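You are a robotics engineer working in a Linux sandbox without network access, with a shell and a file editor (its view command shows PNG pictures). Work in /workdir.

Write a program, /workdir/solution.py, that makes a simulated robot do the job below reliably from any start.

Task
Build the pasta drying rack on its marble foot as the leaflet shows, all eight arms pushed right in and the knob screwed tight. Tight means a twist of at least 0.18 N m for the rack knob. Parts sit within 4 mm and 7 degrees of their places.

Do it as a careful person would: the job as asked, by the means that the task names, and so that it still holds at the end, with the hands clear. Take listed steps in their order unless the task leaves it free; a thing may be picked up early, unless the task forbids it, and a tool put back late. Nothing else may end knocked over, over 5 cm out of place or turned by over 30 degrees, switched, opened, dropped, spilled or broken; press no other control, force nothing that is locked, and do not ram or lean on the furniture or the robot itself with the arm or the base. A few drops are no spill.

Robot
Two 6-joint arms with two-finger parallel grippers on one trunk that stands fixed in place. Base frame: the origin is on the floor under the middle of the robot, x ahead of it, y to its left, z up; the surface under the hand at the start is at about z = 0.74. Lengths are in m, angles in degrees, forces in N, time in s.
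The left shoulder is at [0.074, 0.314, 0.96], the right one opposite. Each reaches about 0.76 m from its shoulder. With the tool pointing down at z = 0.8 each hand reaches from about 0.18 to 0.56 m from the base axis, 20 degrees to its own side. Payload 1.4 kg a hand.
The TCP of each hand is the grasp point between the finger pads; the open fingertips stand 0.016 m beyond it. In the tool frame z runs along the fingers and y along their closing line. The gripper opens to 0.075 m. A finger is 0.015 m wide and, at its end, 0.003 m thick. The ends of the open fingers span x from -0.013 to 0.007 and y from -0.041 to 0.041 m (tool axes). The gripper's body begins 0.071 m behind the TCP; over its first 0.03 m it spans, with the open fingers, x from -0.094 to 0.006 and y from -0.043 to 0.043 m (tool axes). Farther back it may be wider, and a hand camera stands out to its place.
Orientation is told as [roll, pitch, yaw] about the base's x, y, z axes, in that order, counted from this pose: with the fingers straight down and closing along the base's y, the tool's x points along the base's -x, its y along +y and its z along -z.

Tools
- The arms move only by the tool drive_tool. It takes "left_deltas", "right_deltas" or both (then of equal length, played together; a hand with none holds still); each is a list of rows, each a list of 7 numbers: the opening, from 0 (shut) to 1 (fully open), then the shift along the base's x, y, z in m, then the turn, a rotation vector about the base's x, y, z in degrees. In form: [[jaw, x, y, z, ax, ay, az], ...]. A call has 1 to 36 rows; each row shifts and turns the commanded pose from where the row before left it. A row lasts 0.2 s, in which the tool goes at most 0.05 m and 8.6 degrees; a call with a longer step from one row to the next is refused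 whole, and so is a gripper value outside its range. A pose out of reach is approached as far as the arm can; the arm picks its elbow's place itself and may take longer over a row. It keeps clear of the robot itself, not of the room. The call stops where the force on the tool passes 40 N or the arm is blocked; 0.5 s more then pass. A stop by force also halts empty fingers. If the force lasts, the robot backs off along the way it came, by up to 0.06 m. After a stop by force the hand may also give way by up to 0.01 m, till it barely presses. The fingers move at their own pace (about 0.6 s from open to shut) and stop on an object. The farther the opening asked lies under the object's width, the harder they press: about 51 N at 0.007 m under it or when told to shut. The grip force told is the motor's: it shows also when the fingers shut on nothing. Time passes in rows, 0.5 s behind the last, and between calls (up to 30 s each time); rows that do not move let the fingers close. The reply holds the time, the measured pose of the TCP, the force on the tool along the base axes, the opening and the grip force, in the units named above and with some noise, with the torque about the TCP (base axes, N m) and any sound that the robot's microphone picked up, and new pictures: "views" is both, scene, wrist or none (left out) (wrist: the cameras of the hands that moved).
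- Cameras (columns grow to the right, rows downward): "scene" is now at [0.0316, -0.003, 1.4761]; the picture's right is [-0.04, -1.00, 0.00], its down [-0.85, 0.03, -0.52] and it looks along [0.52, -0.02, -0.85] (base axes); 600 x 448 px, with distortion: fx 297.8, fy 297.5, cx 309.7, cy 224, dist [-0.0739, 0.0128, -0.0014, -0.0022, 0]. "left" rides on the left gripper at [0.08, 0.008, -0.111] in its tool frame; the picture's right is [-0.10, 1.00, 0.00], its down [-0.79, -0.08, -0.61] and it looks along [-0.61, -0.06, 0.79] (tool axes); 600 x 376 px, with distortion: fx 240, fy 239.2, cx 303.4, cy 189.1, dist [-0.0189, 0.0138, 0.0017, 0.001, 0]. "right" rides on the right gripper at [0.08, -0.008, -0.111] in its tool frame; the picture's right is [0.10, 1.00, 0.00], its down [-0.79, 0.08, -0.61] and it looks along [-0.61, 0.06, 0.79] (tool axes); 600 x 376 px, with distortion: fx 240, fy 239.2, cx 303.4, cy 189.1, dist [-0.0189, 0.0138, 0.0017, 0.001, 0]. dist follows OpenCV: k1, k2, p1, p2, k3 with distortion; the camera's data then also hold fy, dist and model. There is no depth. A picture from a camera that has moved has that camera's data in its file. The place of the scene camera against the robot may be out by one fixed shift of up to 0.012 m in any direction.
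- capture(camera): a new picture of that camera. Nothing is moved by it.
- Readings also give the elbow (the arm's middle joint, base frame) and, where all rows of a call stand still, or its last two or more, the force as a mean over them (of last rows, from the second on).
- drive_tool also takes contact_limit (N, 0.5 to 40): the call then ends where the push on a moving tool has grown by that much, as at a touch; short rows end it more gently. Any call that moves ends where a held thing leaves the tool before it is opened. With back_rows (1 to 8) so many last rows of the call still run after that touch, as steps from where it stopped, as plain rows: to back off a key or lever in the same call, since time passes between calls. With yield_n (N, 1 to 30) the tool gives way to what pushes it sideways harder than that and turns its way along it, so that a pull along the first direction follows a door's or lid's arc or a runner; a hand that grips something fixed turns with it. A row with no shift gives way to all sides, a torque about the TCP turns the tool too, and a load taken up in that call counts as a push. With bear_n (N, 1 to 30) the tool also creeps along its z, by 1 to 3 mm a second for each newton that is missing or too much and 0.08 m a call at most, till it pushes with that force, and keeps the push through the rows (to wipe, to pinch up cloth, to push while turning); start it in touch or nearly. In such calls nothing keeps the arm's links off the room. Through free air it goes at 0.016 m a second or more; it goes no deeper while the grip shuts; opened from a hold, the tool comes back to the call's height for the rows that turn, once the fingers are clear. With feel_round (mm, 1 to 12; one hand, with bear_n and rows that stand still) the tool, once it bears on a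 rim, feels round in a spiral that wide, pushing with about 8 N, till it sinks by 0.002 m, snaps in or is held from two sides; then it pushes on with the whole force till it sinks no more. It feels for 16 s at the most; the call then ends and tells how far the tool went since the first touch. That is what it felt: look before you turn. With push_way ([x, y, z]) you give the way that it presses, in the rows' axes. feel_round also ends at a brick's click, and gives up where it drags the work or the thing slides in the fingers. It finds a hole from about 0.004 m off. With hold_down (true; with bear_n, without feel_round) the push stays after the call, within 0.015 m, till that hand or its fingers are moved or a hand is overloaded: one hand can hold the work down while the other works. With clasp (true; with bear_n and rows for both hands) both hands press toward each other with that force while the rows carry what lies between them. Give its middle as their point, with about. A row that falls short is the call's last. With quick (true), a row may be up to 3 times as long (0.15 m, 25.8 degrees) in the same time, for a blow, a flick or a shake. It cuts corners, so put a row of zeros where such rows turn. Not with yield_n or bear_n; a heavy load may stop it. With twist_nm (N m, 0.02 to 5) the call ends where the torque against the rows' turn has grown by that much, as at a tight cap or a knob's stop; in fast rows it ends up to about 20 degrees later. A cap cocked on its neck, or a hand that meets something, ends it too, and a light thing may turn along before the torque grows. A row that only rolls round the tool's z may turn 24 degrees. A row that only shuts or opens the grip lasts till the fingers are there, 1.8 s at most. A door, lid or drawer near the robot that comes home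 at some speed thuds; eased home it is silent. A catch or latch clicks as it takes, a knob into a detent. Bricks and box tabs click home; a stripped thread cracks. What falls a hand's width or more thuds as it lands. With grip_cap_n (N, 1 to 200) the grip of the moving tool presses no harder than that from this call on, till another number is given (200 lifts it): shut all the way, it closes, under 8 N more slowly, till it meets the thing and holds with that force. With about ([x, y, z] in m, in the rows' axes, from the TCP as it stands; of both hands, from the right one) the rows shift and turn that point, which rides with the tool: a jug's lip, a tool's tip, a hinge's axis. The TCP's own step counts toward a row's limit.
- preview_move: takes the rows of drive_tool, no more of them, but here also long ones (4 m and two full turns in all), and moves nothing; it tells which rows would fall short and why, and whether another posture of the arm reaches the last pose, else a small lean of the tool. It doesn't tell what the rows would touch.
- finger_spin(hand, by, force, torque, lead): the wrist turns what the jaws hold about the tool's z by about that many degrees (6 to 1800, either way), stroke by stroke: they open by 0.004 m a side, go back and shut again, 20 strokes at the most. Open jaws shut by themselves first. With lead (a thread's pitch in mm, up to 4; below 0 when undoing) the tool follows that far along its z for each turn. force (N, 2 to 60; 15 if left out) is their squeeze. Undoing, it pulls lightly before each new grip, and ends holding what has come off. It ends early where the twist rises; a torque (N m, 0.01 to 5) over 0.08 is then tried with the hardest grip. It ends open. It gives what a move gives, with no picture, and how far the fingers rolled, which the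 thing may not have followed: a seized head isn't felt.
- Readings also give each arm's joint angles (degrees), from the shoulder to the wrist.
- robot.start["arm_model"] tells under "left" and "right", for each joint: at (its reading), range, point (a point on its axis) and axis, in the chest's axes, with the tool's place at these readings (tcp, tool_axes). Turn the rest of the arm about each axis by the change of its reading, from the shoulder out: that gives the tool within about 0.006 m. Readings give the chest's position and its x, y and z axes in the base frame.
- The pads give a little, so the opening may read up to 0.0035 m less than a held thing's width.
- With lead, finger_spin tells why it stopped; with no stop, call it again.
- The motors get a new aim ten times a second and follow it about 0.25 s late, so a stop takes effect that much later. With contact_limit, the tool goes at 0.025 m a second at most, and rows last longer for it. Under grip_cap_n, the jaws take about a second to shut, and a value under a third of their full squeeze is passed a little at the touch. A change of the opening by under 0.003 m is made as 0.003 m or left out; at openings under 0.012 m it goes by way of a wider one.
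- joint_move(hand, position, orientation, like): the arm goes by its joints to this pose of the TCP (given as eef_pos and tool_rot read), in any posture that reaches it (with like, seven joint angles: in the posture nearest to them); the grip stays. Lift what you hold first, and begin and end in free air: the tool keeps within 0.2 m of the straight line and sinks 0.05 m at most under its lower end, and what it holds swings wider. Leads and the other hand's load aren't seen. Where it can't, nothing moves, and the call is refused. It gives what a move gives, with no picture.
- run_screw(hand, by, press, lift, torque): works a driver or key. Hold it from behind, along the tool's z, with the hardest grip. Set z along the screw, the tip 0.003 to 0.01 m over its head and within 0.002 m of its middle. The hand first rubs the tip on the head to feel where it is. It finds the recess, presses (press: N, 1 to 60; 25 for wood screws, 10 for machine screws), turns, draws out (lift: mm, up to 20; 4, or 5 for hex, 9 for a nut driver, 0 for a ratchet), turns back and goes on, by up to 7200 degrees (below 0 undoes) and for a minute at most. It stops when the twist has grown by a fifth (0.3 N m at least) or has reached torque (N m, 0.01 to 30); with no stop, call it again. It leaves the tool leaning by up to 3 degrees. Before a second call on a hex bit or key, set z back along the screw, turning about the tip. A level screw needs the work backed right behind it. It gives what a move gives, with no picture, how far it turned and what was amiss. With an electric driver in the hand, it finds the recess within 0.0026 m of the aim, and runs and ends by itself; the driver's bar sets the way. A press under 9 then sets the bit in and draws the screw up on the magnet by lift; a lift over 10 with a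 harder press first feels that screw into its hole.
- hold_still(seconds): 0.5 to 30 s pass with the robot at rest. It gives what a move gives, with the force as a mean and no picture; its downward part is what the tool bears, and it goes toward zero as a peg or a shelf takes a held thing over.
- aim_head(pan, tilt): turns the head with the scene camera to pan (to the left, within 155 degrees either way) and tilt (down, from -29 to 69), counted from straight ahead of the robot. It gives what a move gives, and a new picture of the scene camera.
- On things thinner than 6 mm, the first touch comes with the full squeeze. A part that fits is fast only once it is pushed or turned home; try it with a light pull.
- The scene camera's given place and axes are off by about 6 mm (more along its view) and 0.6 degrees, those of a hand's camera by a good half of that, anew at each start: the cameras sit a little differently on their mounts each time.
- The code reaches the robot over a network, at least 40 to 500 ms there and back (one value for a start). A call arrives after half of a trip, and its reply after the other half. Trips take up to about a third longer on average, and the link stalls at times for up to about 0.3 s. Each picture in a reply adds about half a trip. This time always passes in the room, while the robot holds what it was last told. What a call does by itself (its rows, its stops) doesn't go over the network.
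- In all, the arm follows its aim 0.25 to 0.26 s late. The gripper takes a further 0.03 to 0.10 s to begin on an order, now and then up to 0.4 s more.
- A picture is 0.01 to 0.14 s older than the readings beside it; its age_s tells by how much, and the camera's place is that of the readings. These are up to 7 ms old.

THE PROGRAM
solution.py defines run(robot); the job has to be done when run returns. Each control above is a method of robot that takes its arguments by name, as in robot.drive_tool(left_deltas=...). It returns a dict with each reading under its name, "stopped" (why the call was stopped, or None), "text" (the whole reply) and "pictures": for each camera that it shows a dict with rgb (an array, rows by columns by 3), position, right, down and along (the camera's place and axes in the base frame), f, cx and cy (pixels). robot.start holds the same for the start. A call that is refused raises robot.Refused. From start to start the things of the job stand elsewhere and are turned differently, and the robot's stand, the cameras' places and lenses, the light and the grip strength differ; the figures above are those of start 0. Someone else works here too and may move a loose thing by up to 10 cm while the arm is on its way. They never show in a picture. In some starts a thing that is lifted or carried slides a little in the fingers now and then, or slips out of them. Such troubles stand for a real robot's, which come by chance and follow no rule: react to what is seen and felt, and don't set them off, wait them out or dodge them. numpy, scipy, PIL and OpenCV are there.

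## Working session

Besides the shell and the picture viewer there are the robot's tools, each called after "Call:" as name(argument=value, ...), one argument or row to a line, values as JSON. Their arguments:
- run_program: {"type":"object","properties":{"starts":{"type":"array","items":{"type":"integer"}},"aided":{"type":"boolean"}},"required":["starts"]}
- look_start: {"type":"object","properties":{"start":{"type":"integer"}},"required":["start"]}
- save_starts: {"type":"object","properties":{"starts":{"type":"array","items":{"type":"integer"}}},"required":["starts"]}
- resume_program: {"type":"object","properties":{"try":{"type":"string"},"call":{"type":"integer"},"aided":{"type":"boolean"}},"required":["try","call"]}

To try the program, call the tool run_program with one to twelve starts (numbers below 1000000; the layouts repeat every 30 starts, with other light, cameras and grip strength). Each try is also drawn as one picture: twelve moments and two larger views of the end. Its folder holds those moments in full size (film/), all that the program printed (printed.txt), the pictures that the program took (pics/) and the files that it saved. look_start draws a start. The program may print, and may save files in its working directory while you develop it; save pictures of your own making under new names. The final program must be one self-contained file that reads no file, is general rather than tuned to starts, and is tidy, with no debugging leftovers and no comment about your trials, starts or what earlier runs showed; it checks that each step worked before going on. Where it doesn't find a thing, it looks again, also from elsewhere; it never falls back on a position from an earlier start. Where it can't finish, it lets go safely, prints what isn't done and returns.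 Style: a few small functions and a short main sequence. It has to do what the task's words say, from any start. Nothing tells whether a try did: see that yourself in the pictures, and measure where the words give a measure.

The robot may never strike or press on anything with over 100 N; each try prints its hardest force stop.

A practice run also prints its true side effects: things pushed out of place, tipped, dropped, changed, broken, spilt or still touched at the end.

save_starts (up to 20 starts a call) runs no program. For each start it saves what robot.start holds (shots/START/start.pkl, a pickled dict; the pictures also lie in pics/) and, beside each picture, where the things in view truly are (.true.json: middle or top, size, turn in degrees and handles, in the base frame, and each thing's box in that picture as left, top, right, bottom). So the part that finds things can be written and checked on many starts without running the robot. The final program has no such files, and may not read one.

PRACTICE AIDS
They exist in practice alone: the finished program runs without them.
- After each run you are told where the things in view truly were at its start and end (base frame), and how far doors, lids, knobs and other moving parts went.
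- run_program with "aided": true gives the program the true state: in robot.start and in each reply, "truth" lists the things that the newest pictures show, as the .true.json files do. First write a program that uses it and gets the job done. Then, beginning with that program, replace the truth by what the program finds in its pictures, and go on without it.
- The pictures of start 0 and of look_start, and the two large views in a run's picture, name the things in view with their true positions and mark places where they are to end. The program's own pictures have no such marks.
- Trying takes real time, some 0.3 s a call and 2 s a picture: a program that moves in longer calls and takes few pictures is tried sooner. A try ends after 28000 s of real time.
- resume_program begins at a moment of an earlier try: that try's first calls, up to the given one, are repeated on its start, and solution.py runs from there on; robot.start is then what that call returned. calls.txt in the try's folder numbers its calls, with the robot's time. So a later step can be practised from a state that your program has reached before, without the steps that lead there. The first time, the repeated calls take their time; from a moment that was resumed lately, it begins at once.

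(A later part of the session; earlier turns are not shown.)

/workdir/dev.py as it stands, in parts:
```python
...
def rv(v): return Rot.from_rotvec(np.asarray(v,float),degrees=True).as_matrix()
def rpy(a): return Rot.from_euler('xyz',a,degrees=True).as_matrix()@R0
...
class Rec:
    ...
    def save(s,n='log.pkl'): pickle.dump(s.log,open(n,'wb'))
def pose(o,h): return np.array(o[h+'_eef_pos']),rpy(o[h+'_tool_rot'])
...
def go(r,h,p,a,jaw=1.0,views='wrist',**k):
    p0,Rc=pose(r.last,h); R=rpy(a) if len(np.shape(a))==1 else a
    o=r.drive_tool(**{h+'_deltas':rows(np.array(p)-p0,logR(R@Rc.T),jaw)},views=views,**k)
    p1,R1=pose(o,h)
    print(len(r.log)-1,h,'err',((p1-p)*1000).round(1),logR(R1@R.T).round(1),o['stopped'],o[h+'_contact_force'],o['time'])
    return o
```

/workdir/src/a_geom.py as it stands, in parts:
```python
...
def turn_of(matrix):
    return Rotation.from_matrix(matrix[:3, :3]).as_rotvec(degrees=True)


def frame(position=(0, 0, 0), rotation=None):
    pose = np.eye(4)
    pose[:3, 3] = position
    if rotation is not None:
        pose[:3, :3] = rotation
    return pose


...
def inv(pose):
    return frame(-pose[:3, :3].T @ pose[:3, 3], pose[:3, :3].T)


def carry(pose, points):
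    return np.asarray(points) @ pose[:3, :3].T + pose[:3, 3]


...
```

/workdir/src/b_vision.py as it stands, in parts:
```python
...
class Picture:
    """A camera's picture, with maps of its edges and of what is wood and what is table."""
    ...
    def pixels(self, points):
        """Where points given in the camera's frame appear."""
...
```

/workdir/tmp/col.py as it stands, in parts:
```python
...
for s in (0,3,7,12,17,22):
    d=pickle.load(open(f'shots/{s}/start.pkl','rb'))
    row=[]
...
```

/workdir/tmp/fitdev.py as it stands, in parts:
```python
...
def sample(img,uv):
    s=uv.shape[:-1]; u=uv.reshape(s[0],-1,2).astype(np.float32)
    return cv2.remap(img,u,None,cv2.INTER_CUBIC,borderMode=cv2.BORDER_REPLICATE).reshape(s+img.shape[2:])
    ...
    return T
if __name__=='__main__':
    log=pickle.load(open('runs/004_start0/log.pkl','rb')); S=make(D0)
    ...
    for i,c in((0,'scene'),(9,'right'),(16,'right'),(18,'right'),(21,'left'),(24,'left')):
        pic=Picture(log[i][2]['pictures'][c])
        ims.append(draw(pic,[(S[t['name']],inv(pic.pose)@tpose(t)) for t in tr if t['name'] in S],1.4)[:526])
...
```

View /workdir/tmp/a.png

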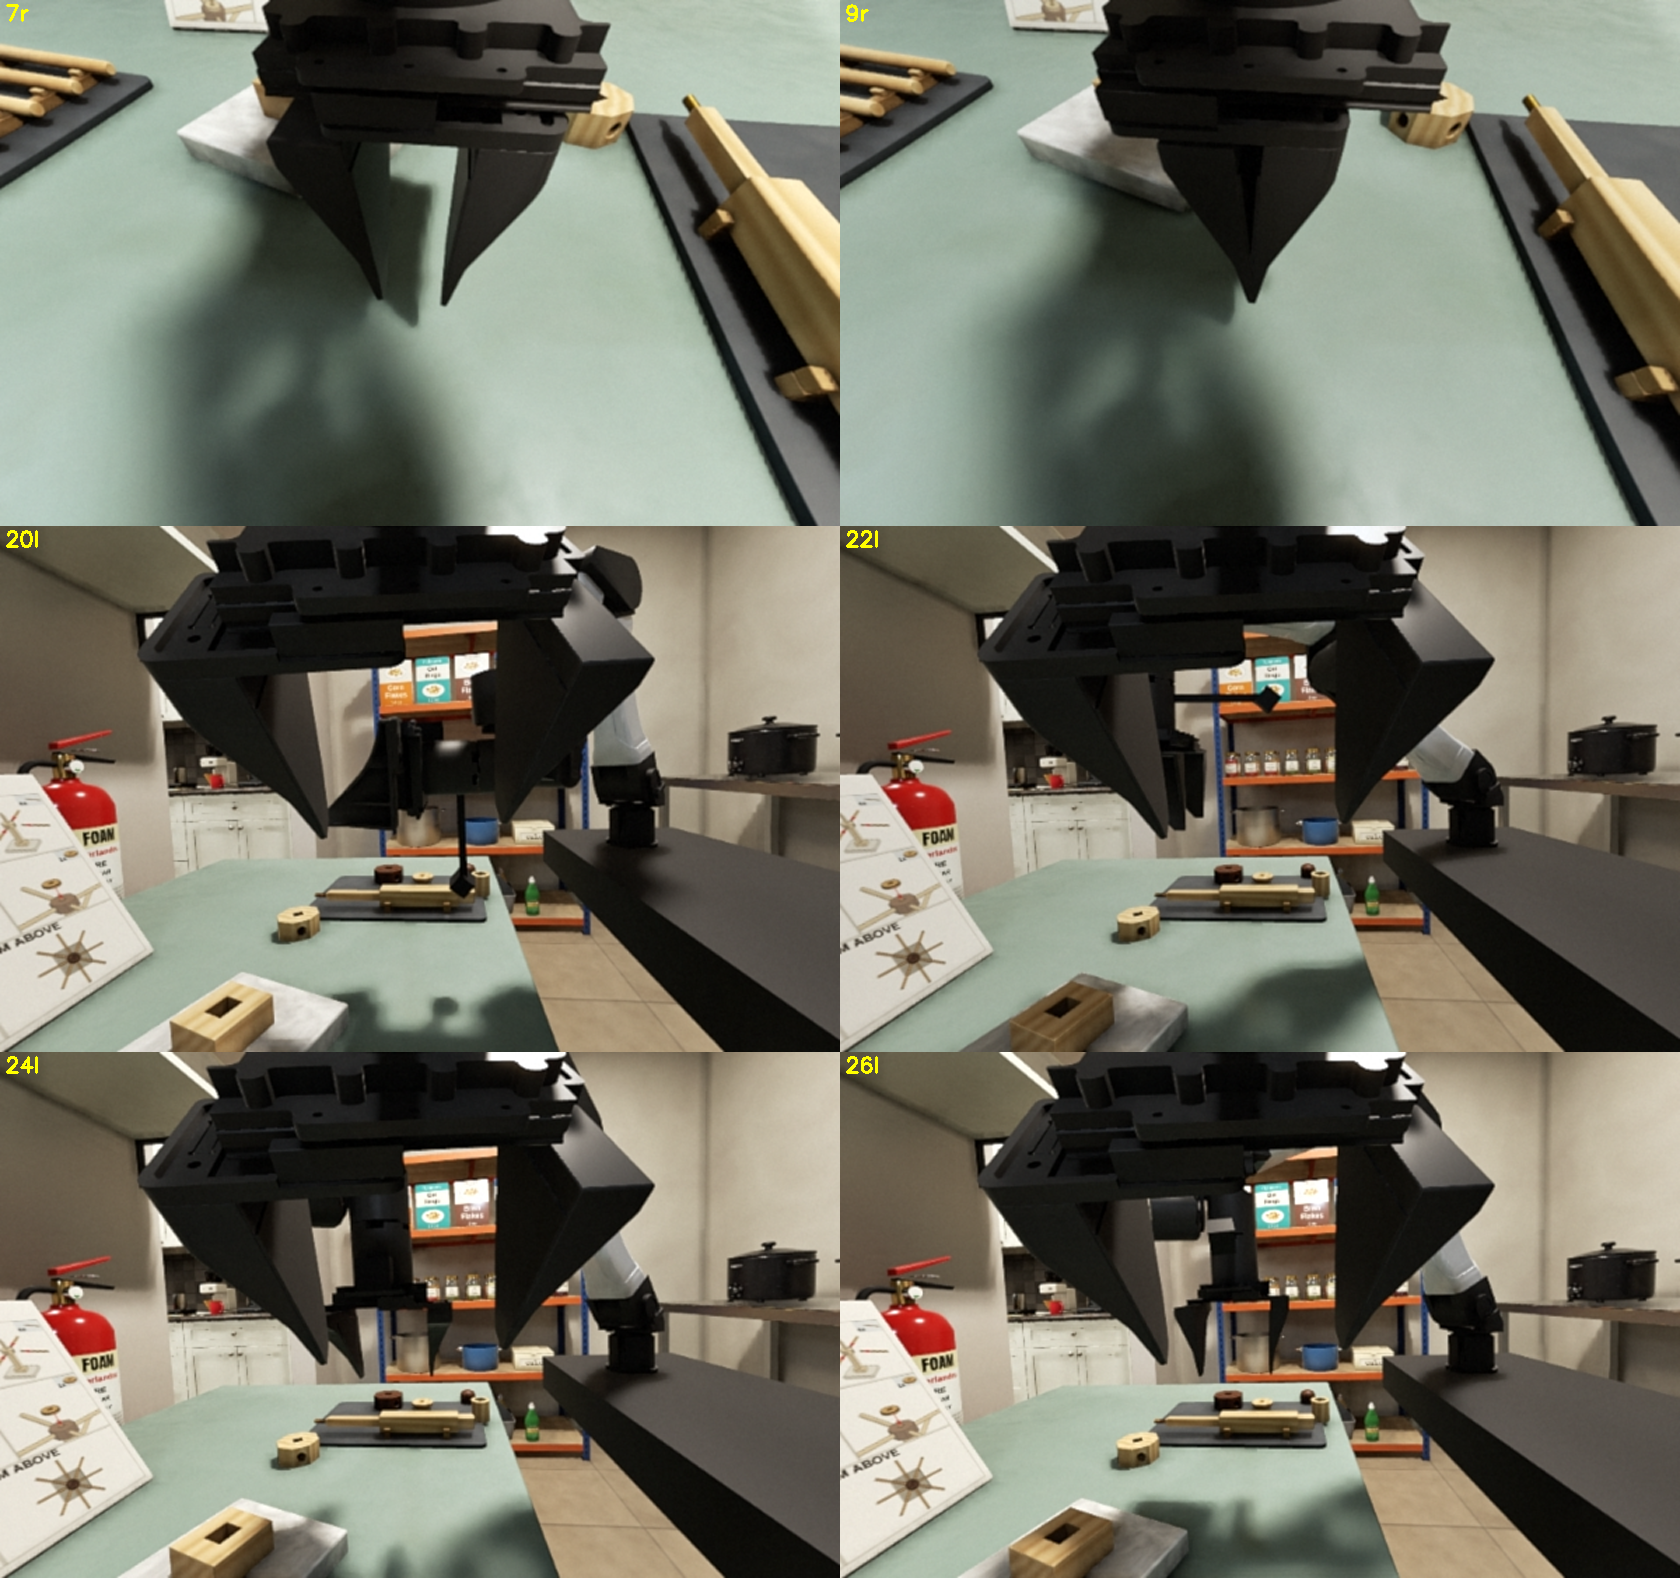

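```bash
cd /workdir; cat > solution.py <<'E'
import sys; sys.path.insert(0,'/workdir')
from dev import *
def run(robot):
    r=Rec(robot)
    try:
        for h,s in(('right',-1),('left',1)):
            go(r,h,[0.35,0.35*s,0.98],[0,-20,0],views='none')
        go(r,'left',[0.42,0.06,0.99],[0,-75,-90],jaw=0,views='none')
        go(r,'right',[0.52,-0.1,0.86],[0,-90,0],views='none',jaw=0); r.capture(camera='left')
        go(r,'right',[0.52,-0.1,0.86],[0,-90,0],views='none',jaw=1); r.capture(camera='left')
        go(r,'right',[0.60,-0.2,0.86],[0,-90,0],views='none',jaw=1); r.capture(camera='left')
        go(r,'right',[0.53,-0.15,0.9],rv([90,0,0])@rpy([0,-90,0]),views='none',jaw=1); r.capture(camera='left')
        go(r,'right',[0.53,-0.15,0.9],rv([90,0,0])@rpy([0,-90,0]),views='none',jaw=0); r.capture(camera='left')
        go(r,'right',[0.53,-0.15,0.9],rv([0,0,0])@rpy([0,-90,0]),views='none',jaw=0);
        go(r,'right',[0.53,-0.15,0.9],rv([-90,0,0])@rpy([0,-90,0]),views='none',jaw=1); r.capture(camera='left')
        r.capture(camera='scene')
    finally:
        r.save()
E
```

```text
(no output)
```

Call:
run_program(
  starts=[0],
)

```text
start 0: the program ran to its end; ended at 22 s after 17 calls; force stops 0; side effects: none; picture: runs/006_start0/film.png
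truly, at the start (base frame, m): marble foot middle [0.539, 0.004, 0.766], turned -108.0 degrees; rack post middle [0.45, -0.305, 0.772], turned -90.0 degrees; light hub middle [0.587, -0.231, 0.755], turned 34.0 degrees; rack arm middle [0.317, 0.315, 0.764], turned -95.0 degrees; rack arm middle [0.353, 0.312, 0.764], turned -95.0 degrees; rack arm middle [0.393, 0.308, 0.764], turned -95.0 degrees; rack arm middle [0.431, 0.304, 0.764], turned -95.0 degrees; dark hub middle [0.485, -0.45, 0.763], turned -90.0 degrees; rack arm middle [0.469, 0.301, 0.764], turned -95.0 degrees; rack arm middle [0.506, 0.298, 0.764], turned -95.0 degrees; rack arm middle [0.544, 0.294, 0.764], turned -95.0 degrees; rack arm middle [0.582, 0.291, 0.764], turned -95.0 degrees; wooden spacer middle [0.292, -0.376, 0.768], turned -49.0 degrees; wooden washer middle [0.41, -0.44, 0.76], turned 90.0 degrees; rack knob middle [0.313, -0.475, 0.763], turned -90.0 degrees; hub board middle [0.45, -0.38, 0.753], turned -90.0 degrees
truly, at the end (base frame, m): marble foot middle [0.539, 0.004, 0.766], turned -108.0 degrees; rack post middle [0.45, -0.305, 0.772], turned -90.0 degrees; light hub middle [0.587, -0.231, 0.755], turned 34.0 degrees; rack arm middle [0.317, 0.315, 0.764], turned -95.0 degrees; rack arm middle [0.353, 0.312, 0.764], turned -95.0 degrees; rack arm middle [0.393, 0.308, 0.764], turned -95.0 degrees; rack arm middle [0.431, 0.304, 0.764], turned -95.0 degrees; dark hub middle [0.485, -0.45, 0.763], turned -90.0 degrees; rack arm middle [0.469, 0.301, 0.764], turned -95.0 degrees; rack arm middle [0.506, 0.298, 0.764], turned -95.0 degrees; rack arm middle [0.544, 0.294, 0.764], turned -95.0 degrees; rack arm middle [0.582, 0.291, 0.764], turned -95.0 degrees;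 wooden spacer middle [0.292, -0.376, 0.768], turned -49.0 degrees; wooden washer middle [0.41, -0.44, 0.76], turned 90.0 degrees; rack knob middle [0.313, -0.475, 0.763], turned -90.0 degrees; hub board middle [0.45, -0.38, 0.753], turned -90.0 degrees
1 right err [-1.3 -0.5  0.1] [-0.1  0.3  0.1] None [-2.3, 1.0, -1.2] 1.2
2 left err [ 0.7 -0.3  0.8] [-0.2  0.2 -0.3] None [-0.5, 1.3, 2.3] 3.0
3 left err [-0.5  0.4 -1.5] [ 0.  -0.   0.4] None [-1.4, 1.6, 2.8] 6.6
4 right err [1.2 0.2 0.7] [ 0.2 -0.2  0.3] None [-2.3, -1.6, 4.6] 9.4
6 right err [ 0.5  1.  -1.2] [-0.1 -0.1 -0.1] None [-1.2, -1.2, 5.4] 10.3
8 right err [0.3 0.2 2.3] [-0.5 -0.4 -0.2] None [-2.3, -0.9, 2.3] 11.8
10 right err [ 22.2 -15.2 -12.7] [-27.6   0.4   0.5] None [-0.6, -1.0, 0.2] 14.6
12 right err [ 18.6 -11.7  -8.7] [-20.7   1.    0.4] None [1.7, -0.1, -3.6] 16.2
14 right err [-0.9  0.3  0.2] [ 0.2  0.  -0. ] None [-1.0, -0.3, -0.2] 18.9
15 right err [0.9 0.7 1.7] [0.1 0.1 0.3] None [-1.1, -0.6, 1.4] 22.1
```

```bash
cd /workdir; cat > tmp/g.py <<'E'
exec(open('tmp/fitdev.py').read().split("if __name__")[0])
from dev import pose
log=pickle.load(open('runs/006_start0/log.pkl','rb')); ims=[]
for i in(7,16):
    pic=Picture(log[i][2]['pictures']['left']); p,R=pose(log[i-1][2],'right')
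    T=inv(pic.pose)@frame(p,R)
    # rectified onto a tool plane
    zs=np.arange(0.04,-0.30,-0.00025); us=np.arange(-0.13,0.11,0.00025) if i==7 else np.arange(-0.1,0.1,0.00025)
    U,Zs=np.meshgrid(us,zs,indexing='ij')
    P=np.stack([U,0*U+0.0,Zs],-1) if i==7 else np.stack([0*U-0.02,U,Zs],-1)
    im=sample(pic.rgb[:,:,::-1].copy(),pic.pixels(carry(T,P)))
    im=(255*(im/255.)**0.55).astype(np.uint8)
    for k,z in enumerate(zs):
        if k%80==0: cv2.line(im,(k,0),(k,2000),(0,255,0),1); cv2.putText(im,str(round(z*1000)),(k,15),0,.5,(0,255,255))
    for k,u in enumerate(us):
        if round(u*4000)%80==0: cv2.line(im,(0,k),(2000,k),(0,255,0),1); cv2.putText(im,str(round(u*1000)),(0,k),0,.5,(0,255,255))
    ims.append(im)
cv2.imwrite('tmp/a.png',np.vstack(ims))
E
python3 tmp/g.py
```

```text
(no output)
```

View /workdir/tmp/a.png

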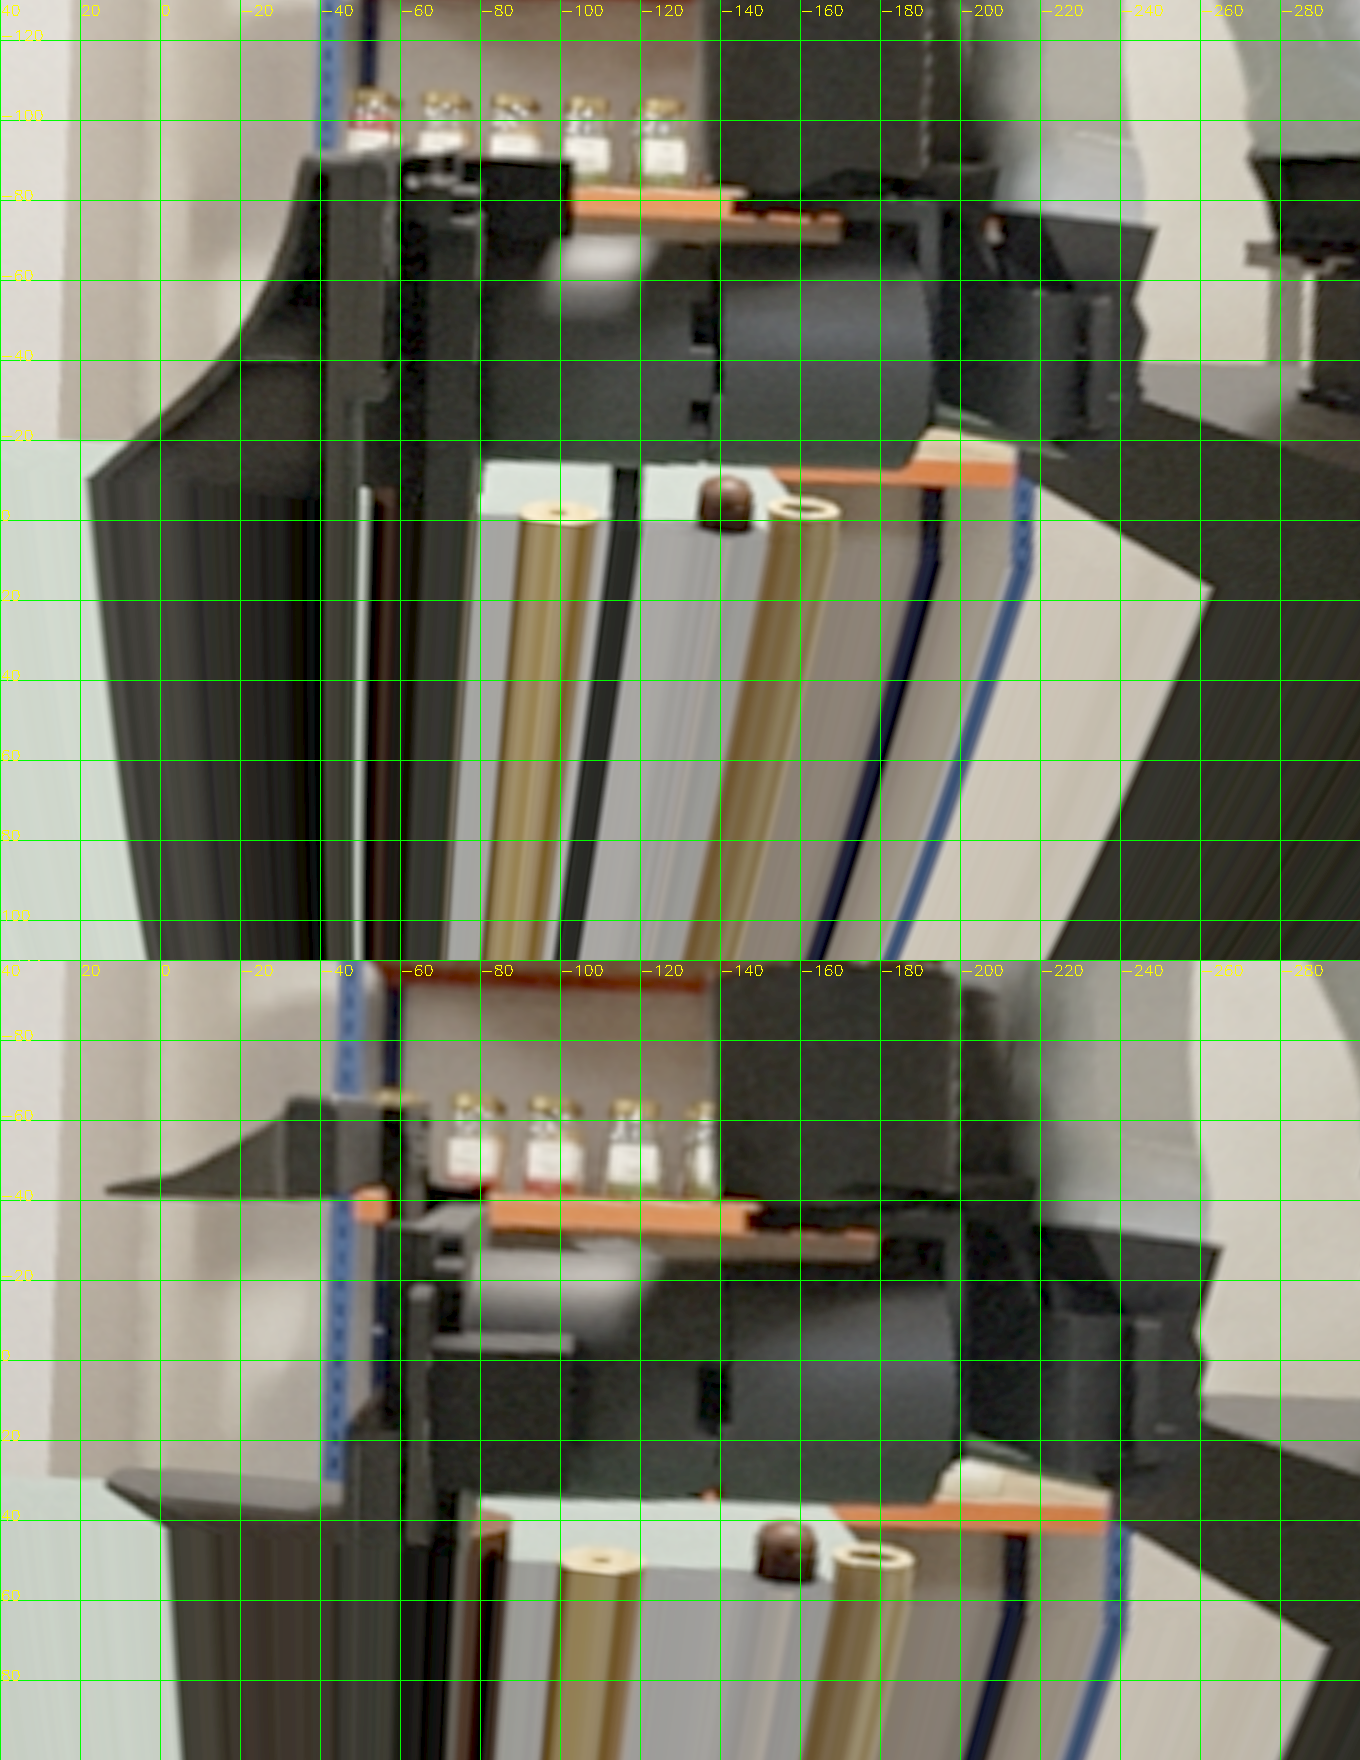

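```bash
cd /workdir; cat > tmp/g.py <<'E'
exec(open('tmp/fitdev.py').read().split("if __name__")[0])
from dev import pose
log=pickle.load(open('runs/005_start0/log.pkl','rb')); ims=[]
for i,j,h in((3,3,'right'),(7,6,'right')):
    pic=Picture(log[i][2]['pictures'][h]); p,R=pose(log[j][2],h)
    print(inv(frame(p,R))@pic.pose*1000)
    im=(255*(pic.rgb[140:376,100:500,::-1]/255.)**0.5).astype(np.uint8)
    im=cv2.resize(im,None,fx=3.5,fy=3.5,interpolation=cv2.INTER_CUBIC)
    for x in range(100,500,20): cv2.line(im,(int((x-100+.5)*3.5),0),(int((x-100+.5)*3.5),2000),(0,200,0),1); cv2.putText(im,str(x),(int((x-100)*3.5),15),0,.5,(0,0,255))
    for y in range(140,376,20): cv2.line(im,(0,int((y-140+.5)*3.5)),(2000,int((y-140+.5)*3.5)),(0,200,0),1); cv2.putText(im,str(y),(0,int((y-140)*3.5)),0,.5,(0,0,255))
    ims.append(im)
cv2.imwrite('tmp/a.png',np.vstack(ims))
for s in range(6):
    d=pickle.load(open(f'shots/{s}/start.pkl','rb'))
    for h in('right','left'):
        pic=Picture(d['pictures'][h]); T=inv(frame(*pose(d,h)))@pic.pose; print(s,h,T[:3,3]*1000,turn_of(T),pic.focal,pic.centre)
E
python3 tmp/g.py
```

```text
[[  98.8927 -787.1406 -608.7939   79.7417]
 [ 995.0979   78.5993   60.0191   -8.9711]
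 [   0.6073 -611.745   791.0548 -111.2914]
 [   0.        0.        0.     1000.    ]]
[[  98.2867 -787.8623 -607.9578   79.5134]
 [ 995.1581   77.956    59.8597   -8.9065]
 [   0.2327 -610.8975  791.7096 -110.8939]
 [   0.        0.        0.     1000.    ]]
0 right [  79.7863   -9.1012 -110.9108] [-30.5305 -27.6602  81.1157] [240.  239.2] [303.4 189.1]
0 left [  79.374     8.7391 -110.9146] [-28.316  -31.3274  91.7663] [240.  239.2] [303.4 189.1]
1 right [  79.1247   -8.2445 -110.8068] [-30.4189 -27.7818  81.1424] [240.  239.2] [303.4 189.1]
1 left [  79.7731    9.012  -110.762 ] [-28.291  -31.3505  91.8194] [240.  239.2] [303.4 189.1]
2 right [  79.8807   -8.5071 -110.8907] [-30.5182 -27.7596  81.1713] [240.  239.2] [303.4 189.1]
2 left [  79.9156    8.2808 -110.7449] [-28.4048 -31.3685  91.8509] [240.  239.2] [303.4 189.1]
3 right [  79.6652   -6.5985 -109.8276] [-30.6057 -27.767   81.0497] [240.  239.2] [303.4 189.1]
3 left [  81.8885    7.6096 -110.7378] [-28.5009 -31.4239  91.7535] [240.  239.2] [303.4 189.1]
4 right [  79.9      -8.3203 -110.7451] [-30.5421 -27.7113  81.0146] [240.  239.2] [303.4 189.1]
4 left [  79.7282    8.5537 -110.8642] [-28.4065 -31.3312  91.7561] [240.  239.2] [303.4 189.1]
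5 right [  81.6217   -7.622  -111.0712] [-30.6167 -27.6776  81.1567] [240.  239.2] [303.4 189.1]
5 left [  80.7261    6.9584 -110.7825] [-28.4748 -31.3084  91.7823] [240.  239.2] [303.4 189.1]
```

View /workdir/tmp/a.png

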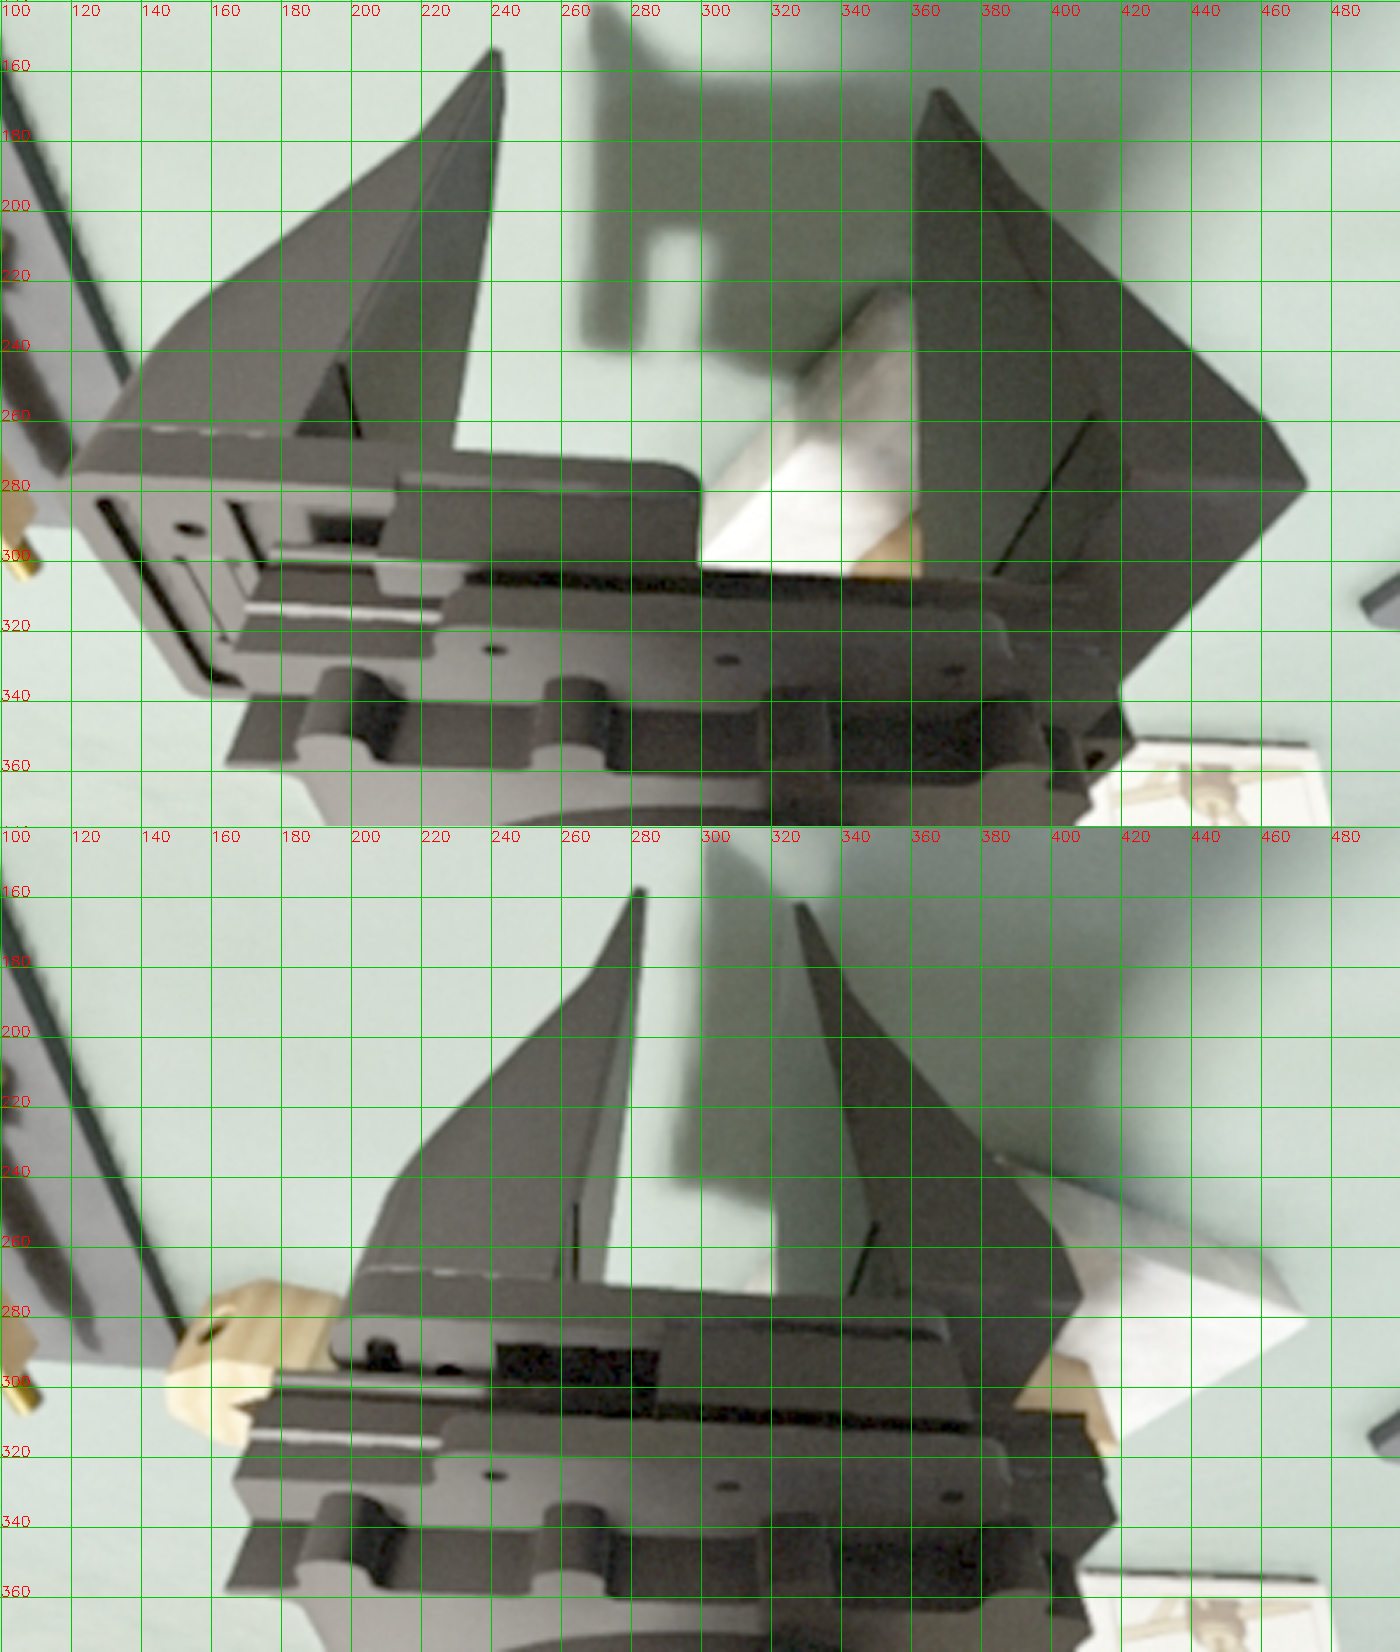

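```bash
cd /workdir; cat > tmp/col.py <<'E'
exec(open('tmp/fitdev.py').read().split("if __name__")[0])
for s in range(0,30,2):
    d=pickle.load(open(f'shots/{s}/start.pkl','rb'))
    for c in('scene','right'):
        im=d['pictures'][c]['rgb'].astype(np.float32)
        L=np.log(cv2.GaussianBlur(im,(0,0),1)+12)
        a=L[...,0]-L[...,1]; b=L[...,1]-L[...,2]
        m=(a<np.percentile(a,12))&(im.mean(2)>80)
        ta,tb=np.median(a[m]),np.median(b[m])
        out=f'{s:2d} {c:5s} table {ta:.3f} {tb:.3f} Y{np.median(im.mean(2)[m]):.0f} noise {np.std((im-cv2.GaussianBlur(im,(0,0),1.5))[m&(cv2.erode(m.astype(np.uint8),np.ones((5,5)))>0)]):.1f} |'
        if c=='scene':
          for t in json.load(open(f'shots/{s}/pics/000_{c}.true.json'))['things']:
            if 'box' in t and t['name'] in('light hub','dark hub','rack knob','wooden washer','marble foot'):
                x0,y0,x1,y1=t['box']; w=x1-x0;h=y1-y0
                sl=np.s_[y0+h//4:y1-h//4,x0+w//4:x1-w//4] if t['name']!='marble foot' else np.s_[y0+h*6//10:y0+h*7//10,x0+w//4:x1-w//4]
                out+=f" {t['name'].split()[0][:3]} {np.median(a[sl])-ta:.2f} {np.median(b[sl])-tb:.2f} Y{np.median(im.mean(2)[sl]):.0f}"
        print(out)
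E
python3 tmp/col.py
```

```text
 0 scene table -0.108 0.110 Y137 noise 2.0 | mar 0.13 -0.06 Y190 lig 0.22 0.20 Y176 dar 0.53 0.20 Y57 woo 0.35 0.32 Y123 rac 0.53 0.20 Y45
 0 right table -0.111 0.099 Y156 noise 1.1 |
 2 scene table -0.075 0.053 Y156 noise 1.8 | mar 0.11 -0.03 Y213 lig 0.20 0.19 Y187 dar 0.50 0.20 Y78 woo 0.22 0.21 Y189 rac 0.49 0.15 Y17
 2 right table -0.116 0.044 Y153 noise 1.8 |
 4 scene table -0.125 0.073 Y135 noise 2.5 | mar 0.15 -0.02 Y113 dar 0.52 0.19 Y49 woo 0.27 0.25 Y168 rac 0.47 0.18 Y55
 4 right table -0.120 0.067 Y137 noise 0.9 |
 6 scene table -0.075 0.091 Y148 noise 2.0 | mar 0.13 -0.05 Y204 lig 0.24 0.23 Y187 dar 0.51 0.19 Y65 woo 0.38 0.34 Y78 rac 0.53 0.19 Y46
 6 right table -0.066 0.103 Y163 noise 2.2 |
 8 scene table -0.072 0.114 Y157 noise 1.6 | mar 0.13 -0.05 Y216 lig 0.20 0.18 Y204 dar 0.48 0.16 Y58 woo 0.40 0.34 Y102 rac 0.55 0.23 Y24
 8 right table -0.096 0.100 Y152 noise 1.5 |
10 scene table -0.096 0.094 Y139 noise 2.0 | mar 0.13 -0.05 Y200 lig 0.27 0.26 Y149 dar 0.54 0.20 Y59 woo 0.31 0.30 Y145 rac 0.51 0.14 Y15
10 right table -0.070 0.112 Y161 noise 2.3 |
12 scene table -0.074 0.103 Y144 noise 2.2 | mar 0.11 -0.06 Y201 lig 0.26 0.26 Y154 dar 0.55 0.21 Y58 woo 0.25 0.25 Y168 rac 0.55 0.12 Y27
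12 right table -0.047 0.108 Y171 noise 1.7 |
14 scene table -0.120 0.071 Y118 noise 1.3 | mar 0.13 -0.04 Y173 lig 0.32 0.30 Y88 dar 0.45 0.13 Y68 woo 0.24 0.22 Y157 rac 0.50 0.18 Y45
14 right table -0.048 0.112 Y129 noise 0.9 |
16 scene table -0.087 0.090 Y169 noise 2.0 | mar 0.13 0.00 Y108 dar 0.50 0.23 Y78 woo 0.20 0.18 Y202 rac 0.48 0.21 Y75
16 right table -0.086 0.077 Y182 noise 2.3 |
18 scene table -0.077 0.128 Y134 noise 1.2 | mar 0.13 -0.05 Y188 lig 0.25 0.25 Y167 dar 0.54 0.22 Y42 woo 0.37 0.33 Y82 rac 0.52 0.20 Y25
18 right table -0.089 0.099 Y147 noise 0.9 |
20 scene table -0.063 0.102 Y117 noise 1.3 | mar 0.12 -0.04 Y158 lig 0.23 0.23 Y140 dar 0.57 0.14 Y13 woo 0.23 0.23 Y148 rac 0.49 0.17 Y40
20 right table -0.046 0.107 Y167 noise 1.9 |
22 scene table -0.103 0.063 Y138 noise 1.4 | mar 0.12 -0.03 Y175 lig 0.20 0.18 Y170 dar 0.50 0.19 Y36 woo 0.19 0.17 Y181 rac 0.53 0.17 Y43
22 right table -0.050 0.078 Y166 noise 1.4 |
24 scene table -0.092 0.112 Y125 noise 1.0 | mar 0.13 -0.06 Y184 lig 0.26 0.25 Y149 dar 0.54 0.23 Y54 woo 0.26 0.26 Y154 rac 0.51 0.16 Y47
24 right table -0.120 0.085 Y128 noise 0.9 |
26 scene table -0.051 0.123 Y135 noise 1.5 | mar 0.12 -0.04 Y175 lig 0.26 0.22 Y110 dar 0.52 0.20 Y62 woo 0.21 0.19 Y173 rac 0.49 0.18 Y50
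26 right table -0.072 0.102 Y133 noise 1.1 |
28 scene table -0.108 0.089 Y127 noise 1.4 | mar 0.15 -0.04 Y176 lig 0.28 0.27 Y149 dar 0.54 0.19 Y52 woo 0.31 0.27 Y148 rac 0.51 0.12 Y18
28 right table -0.101 0.076 Y126 noise 1.2 |
```

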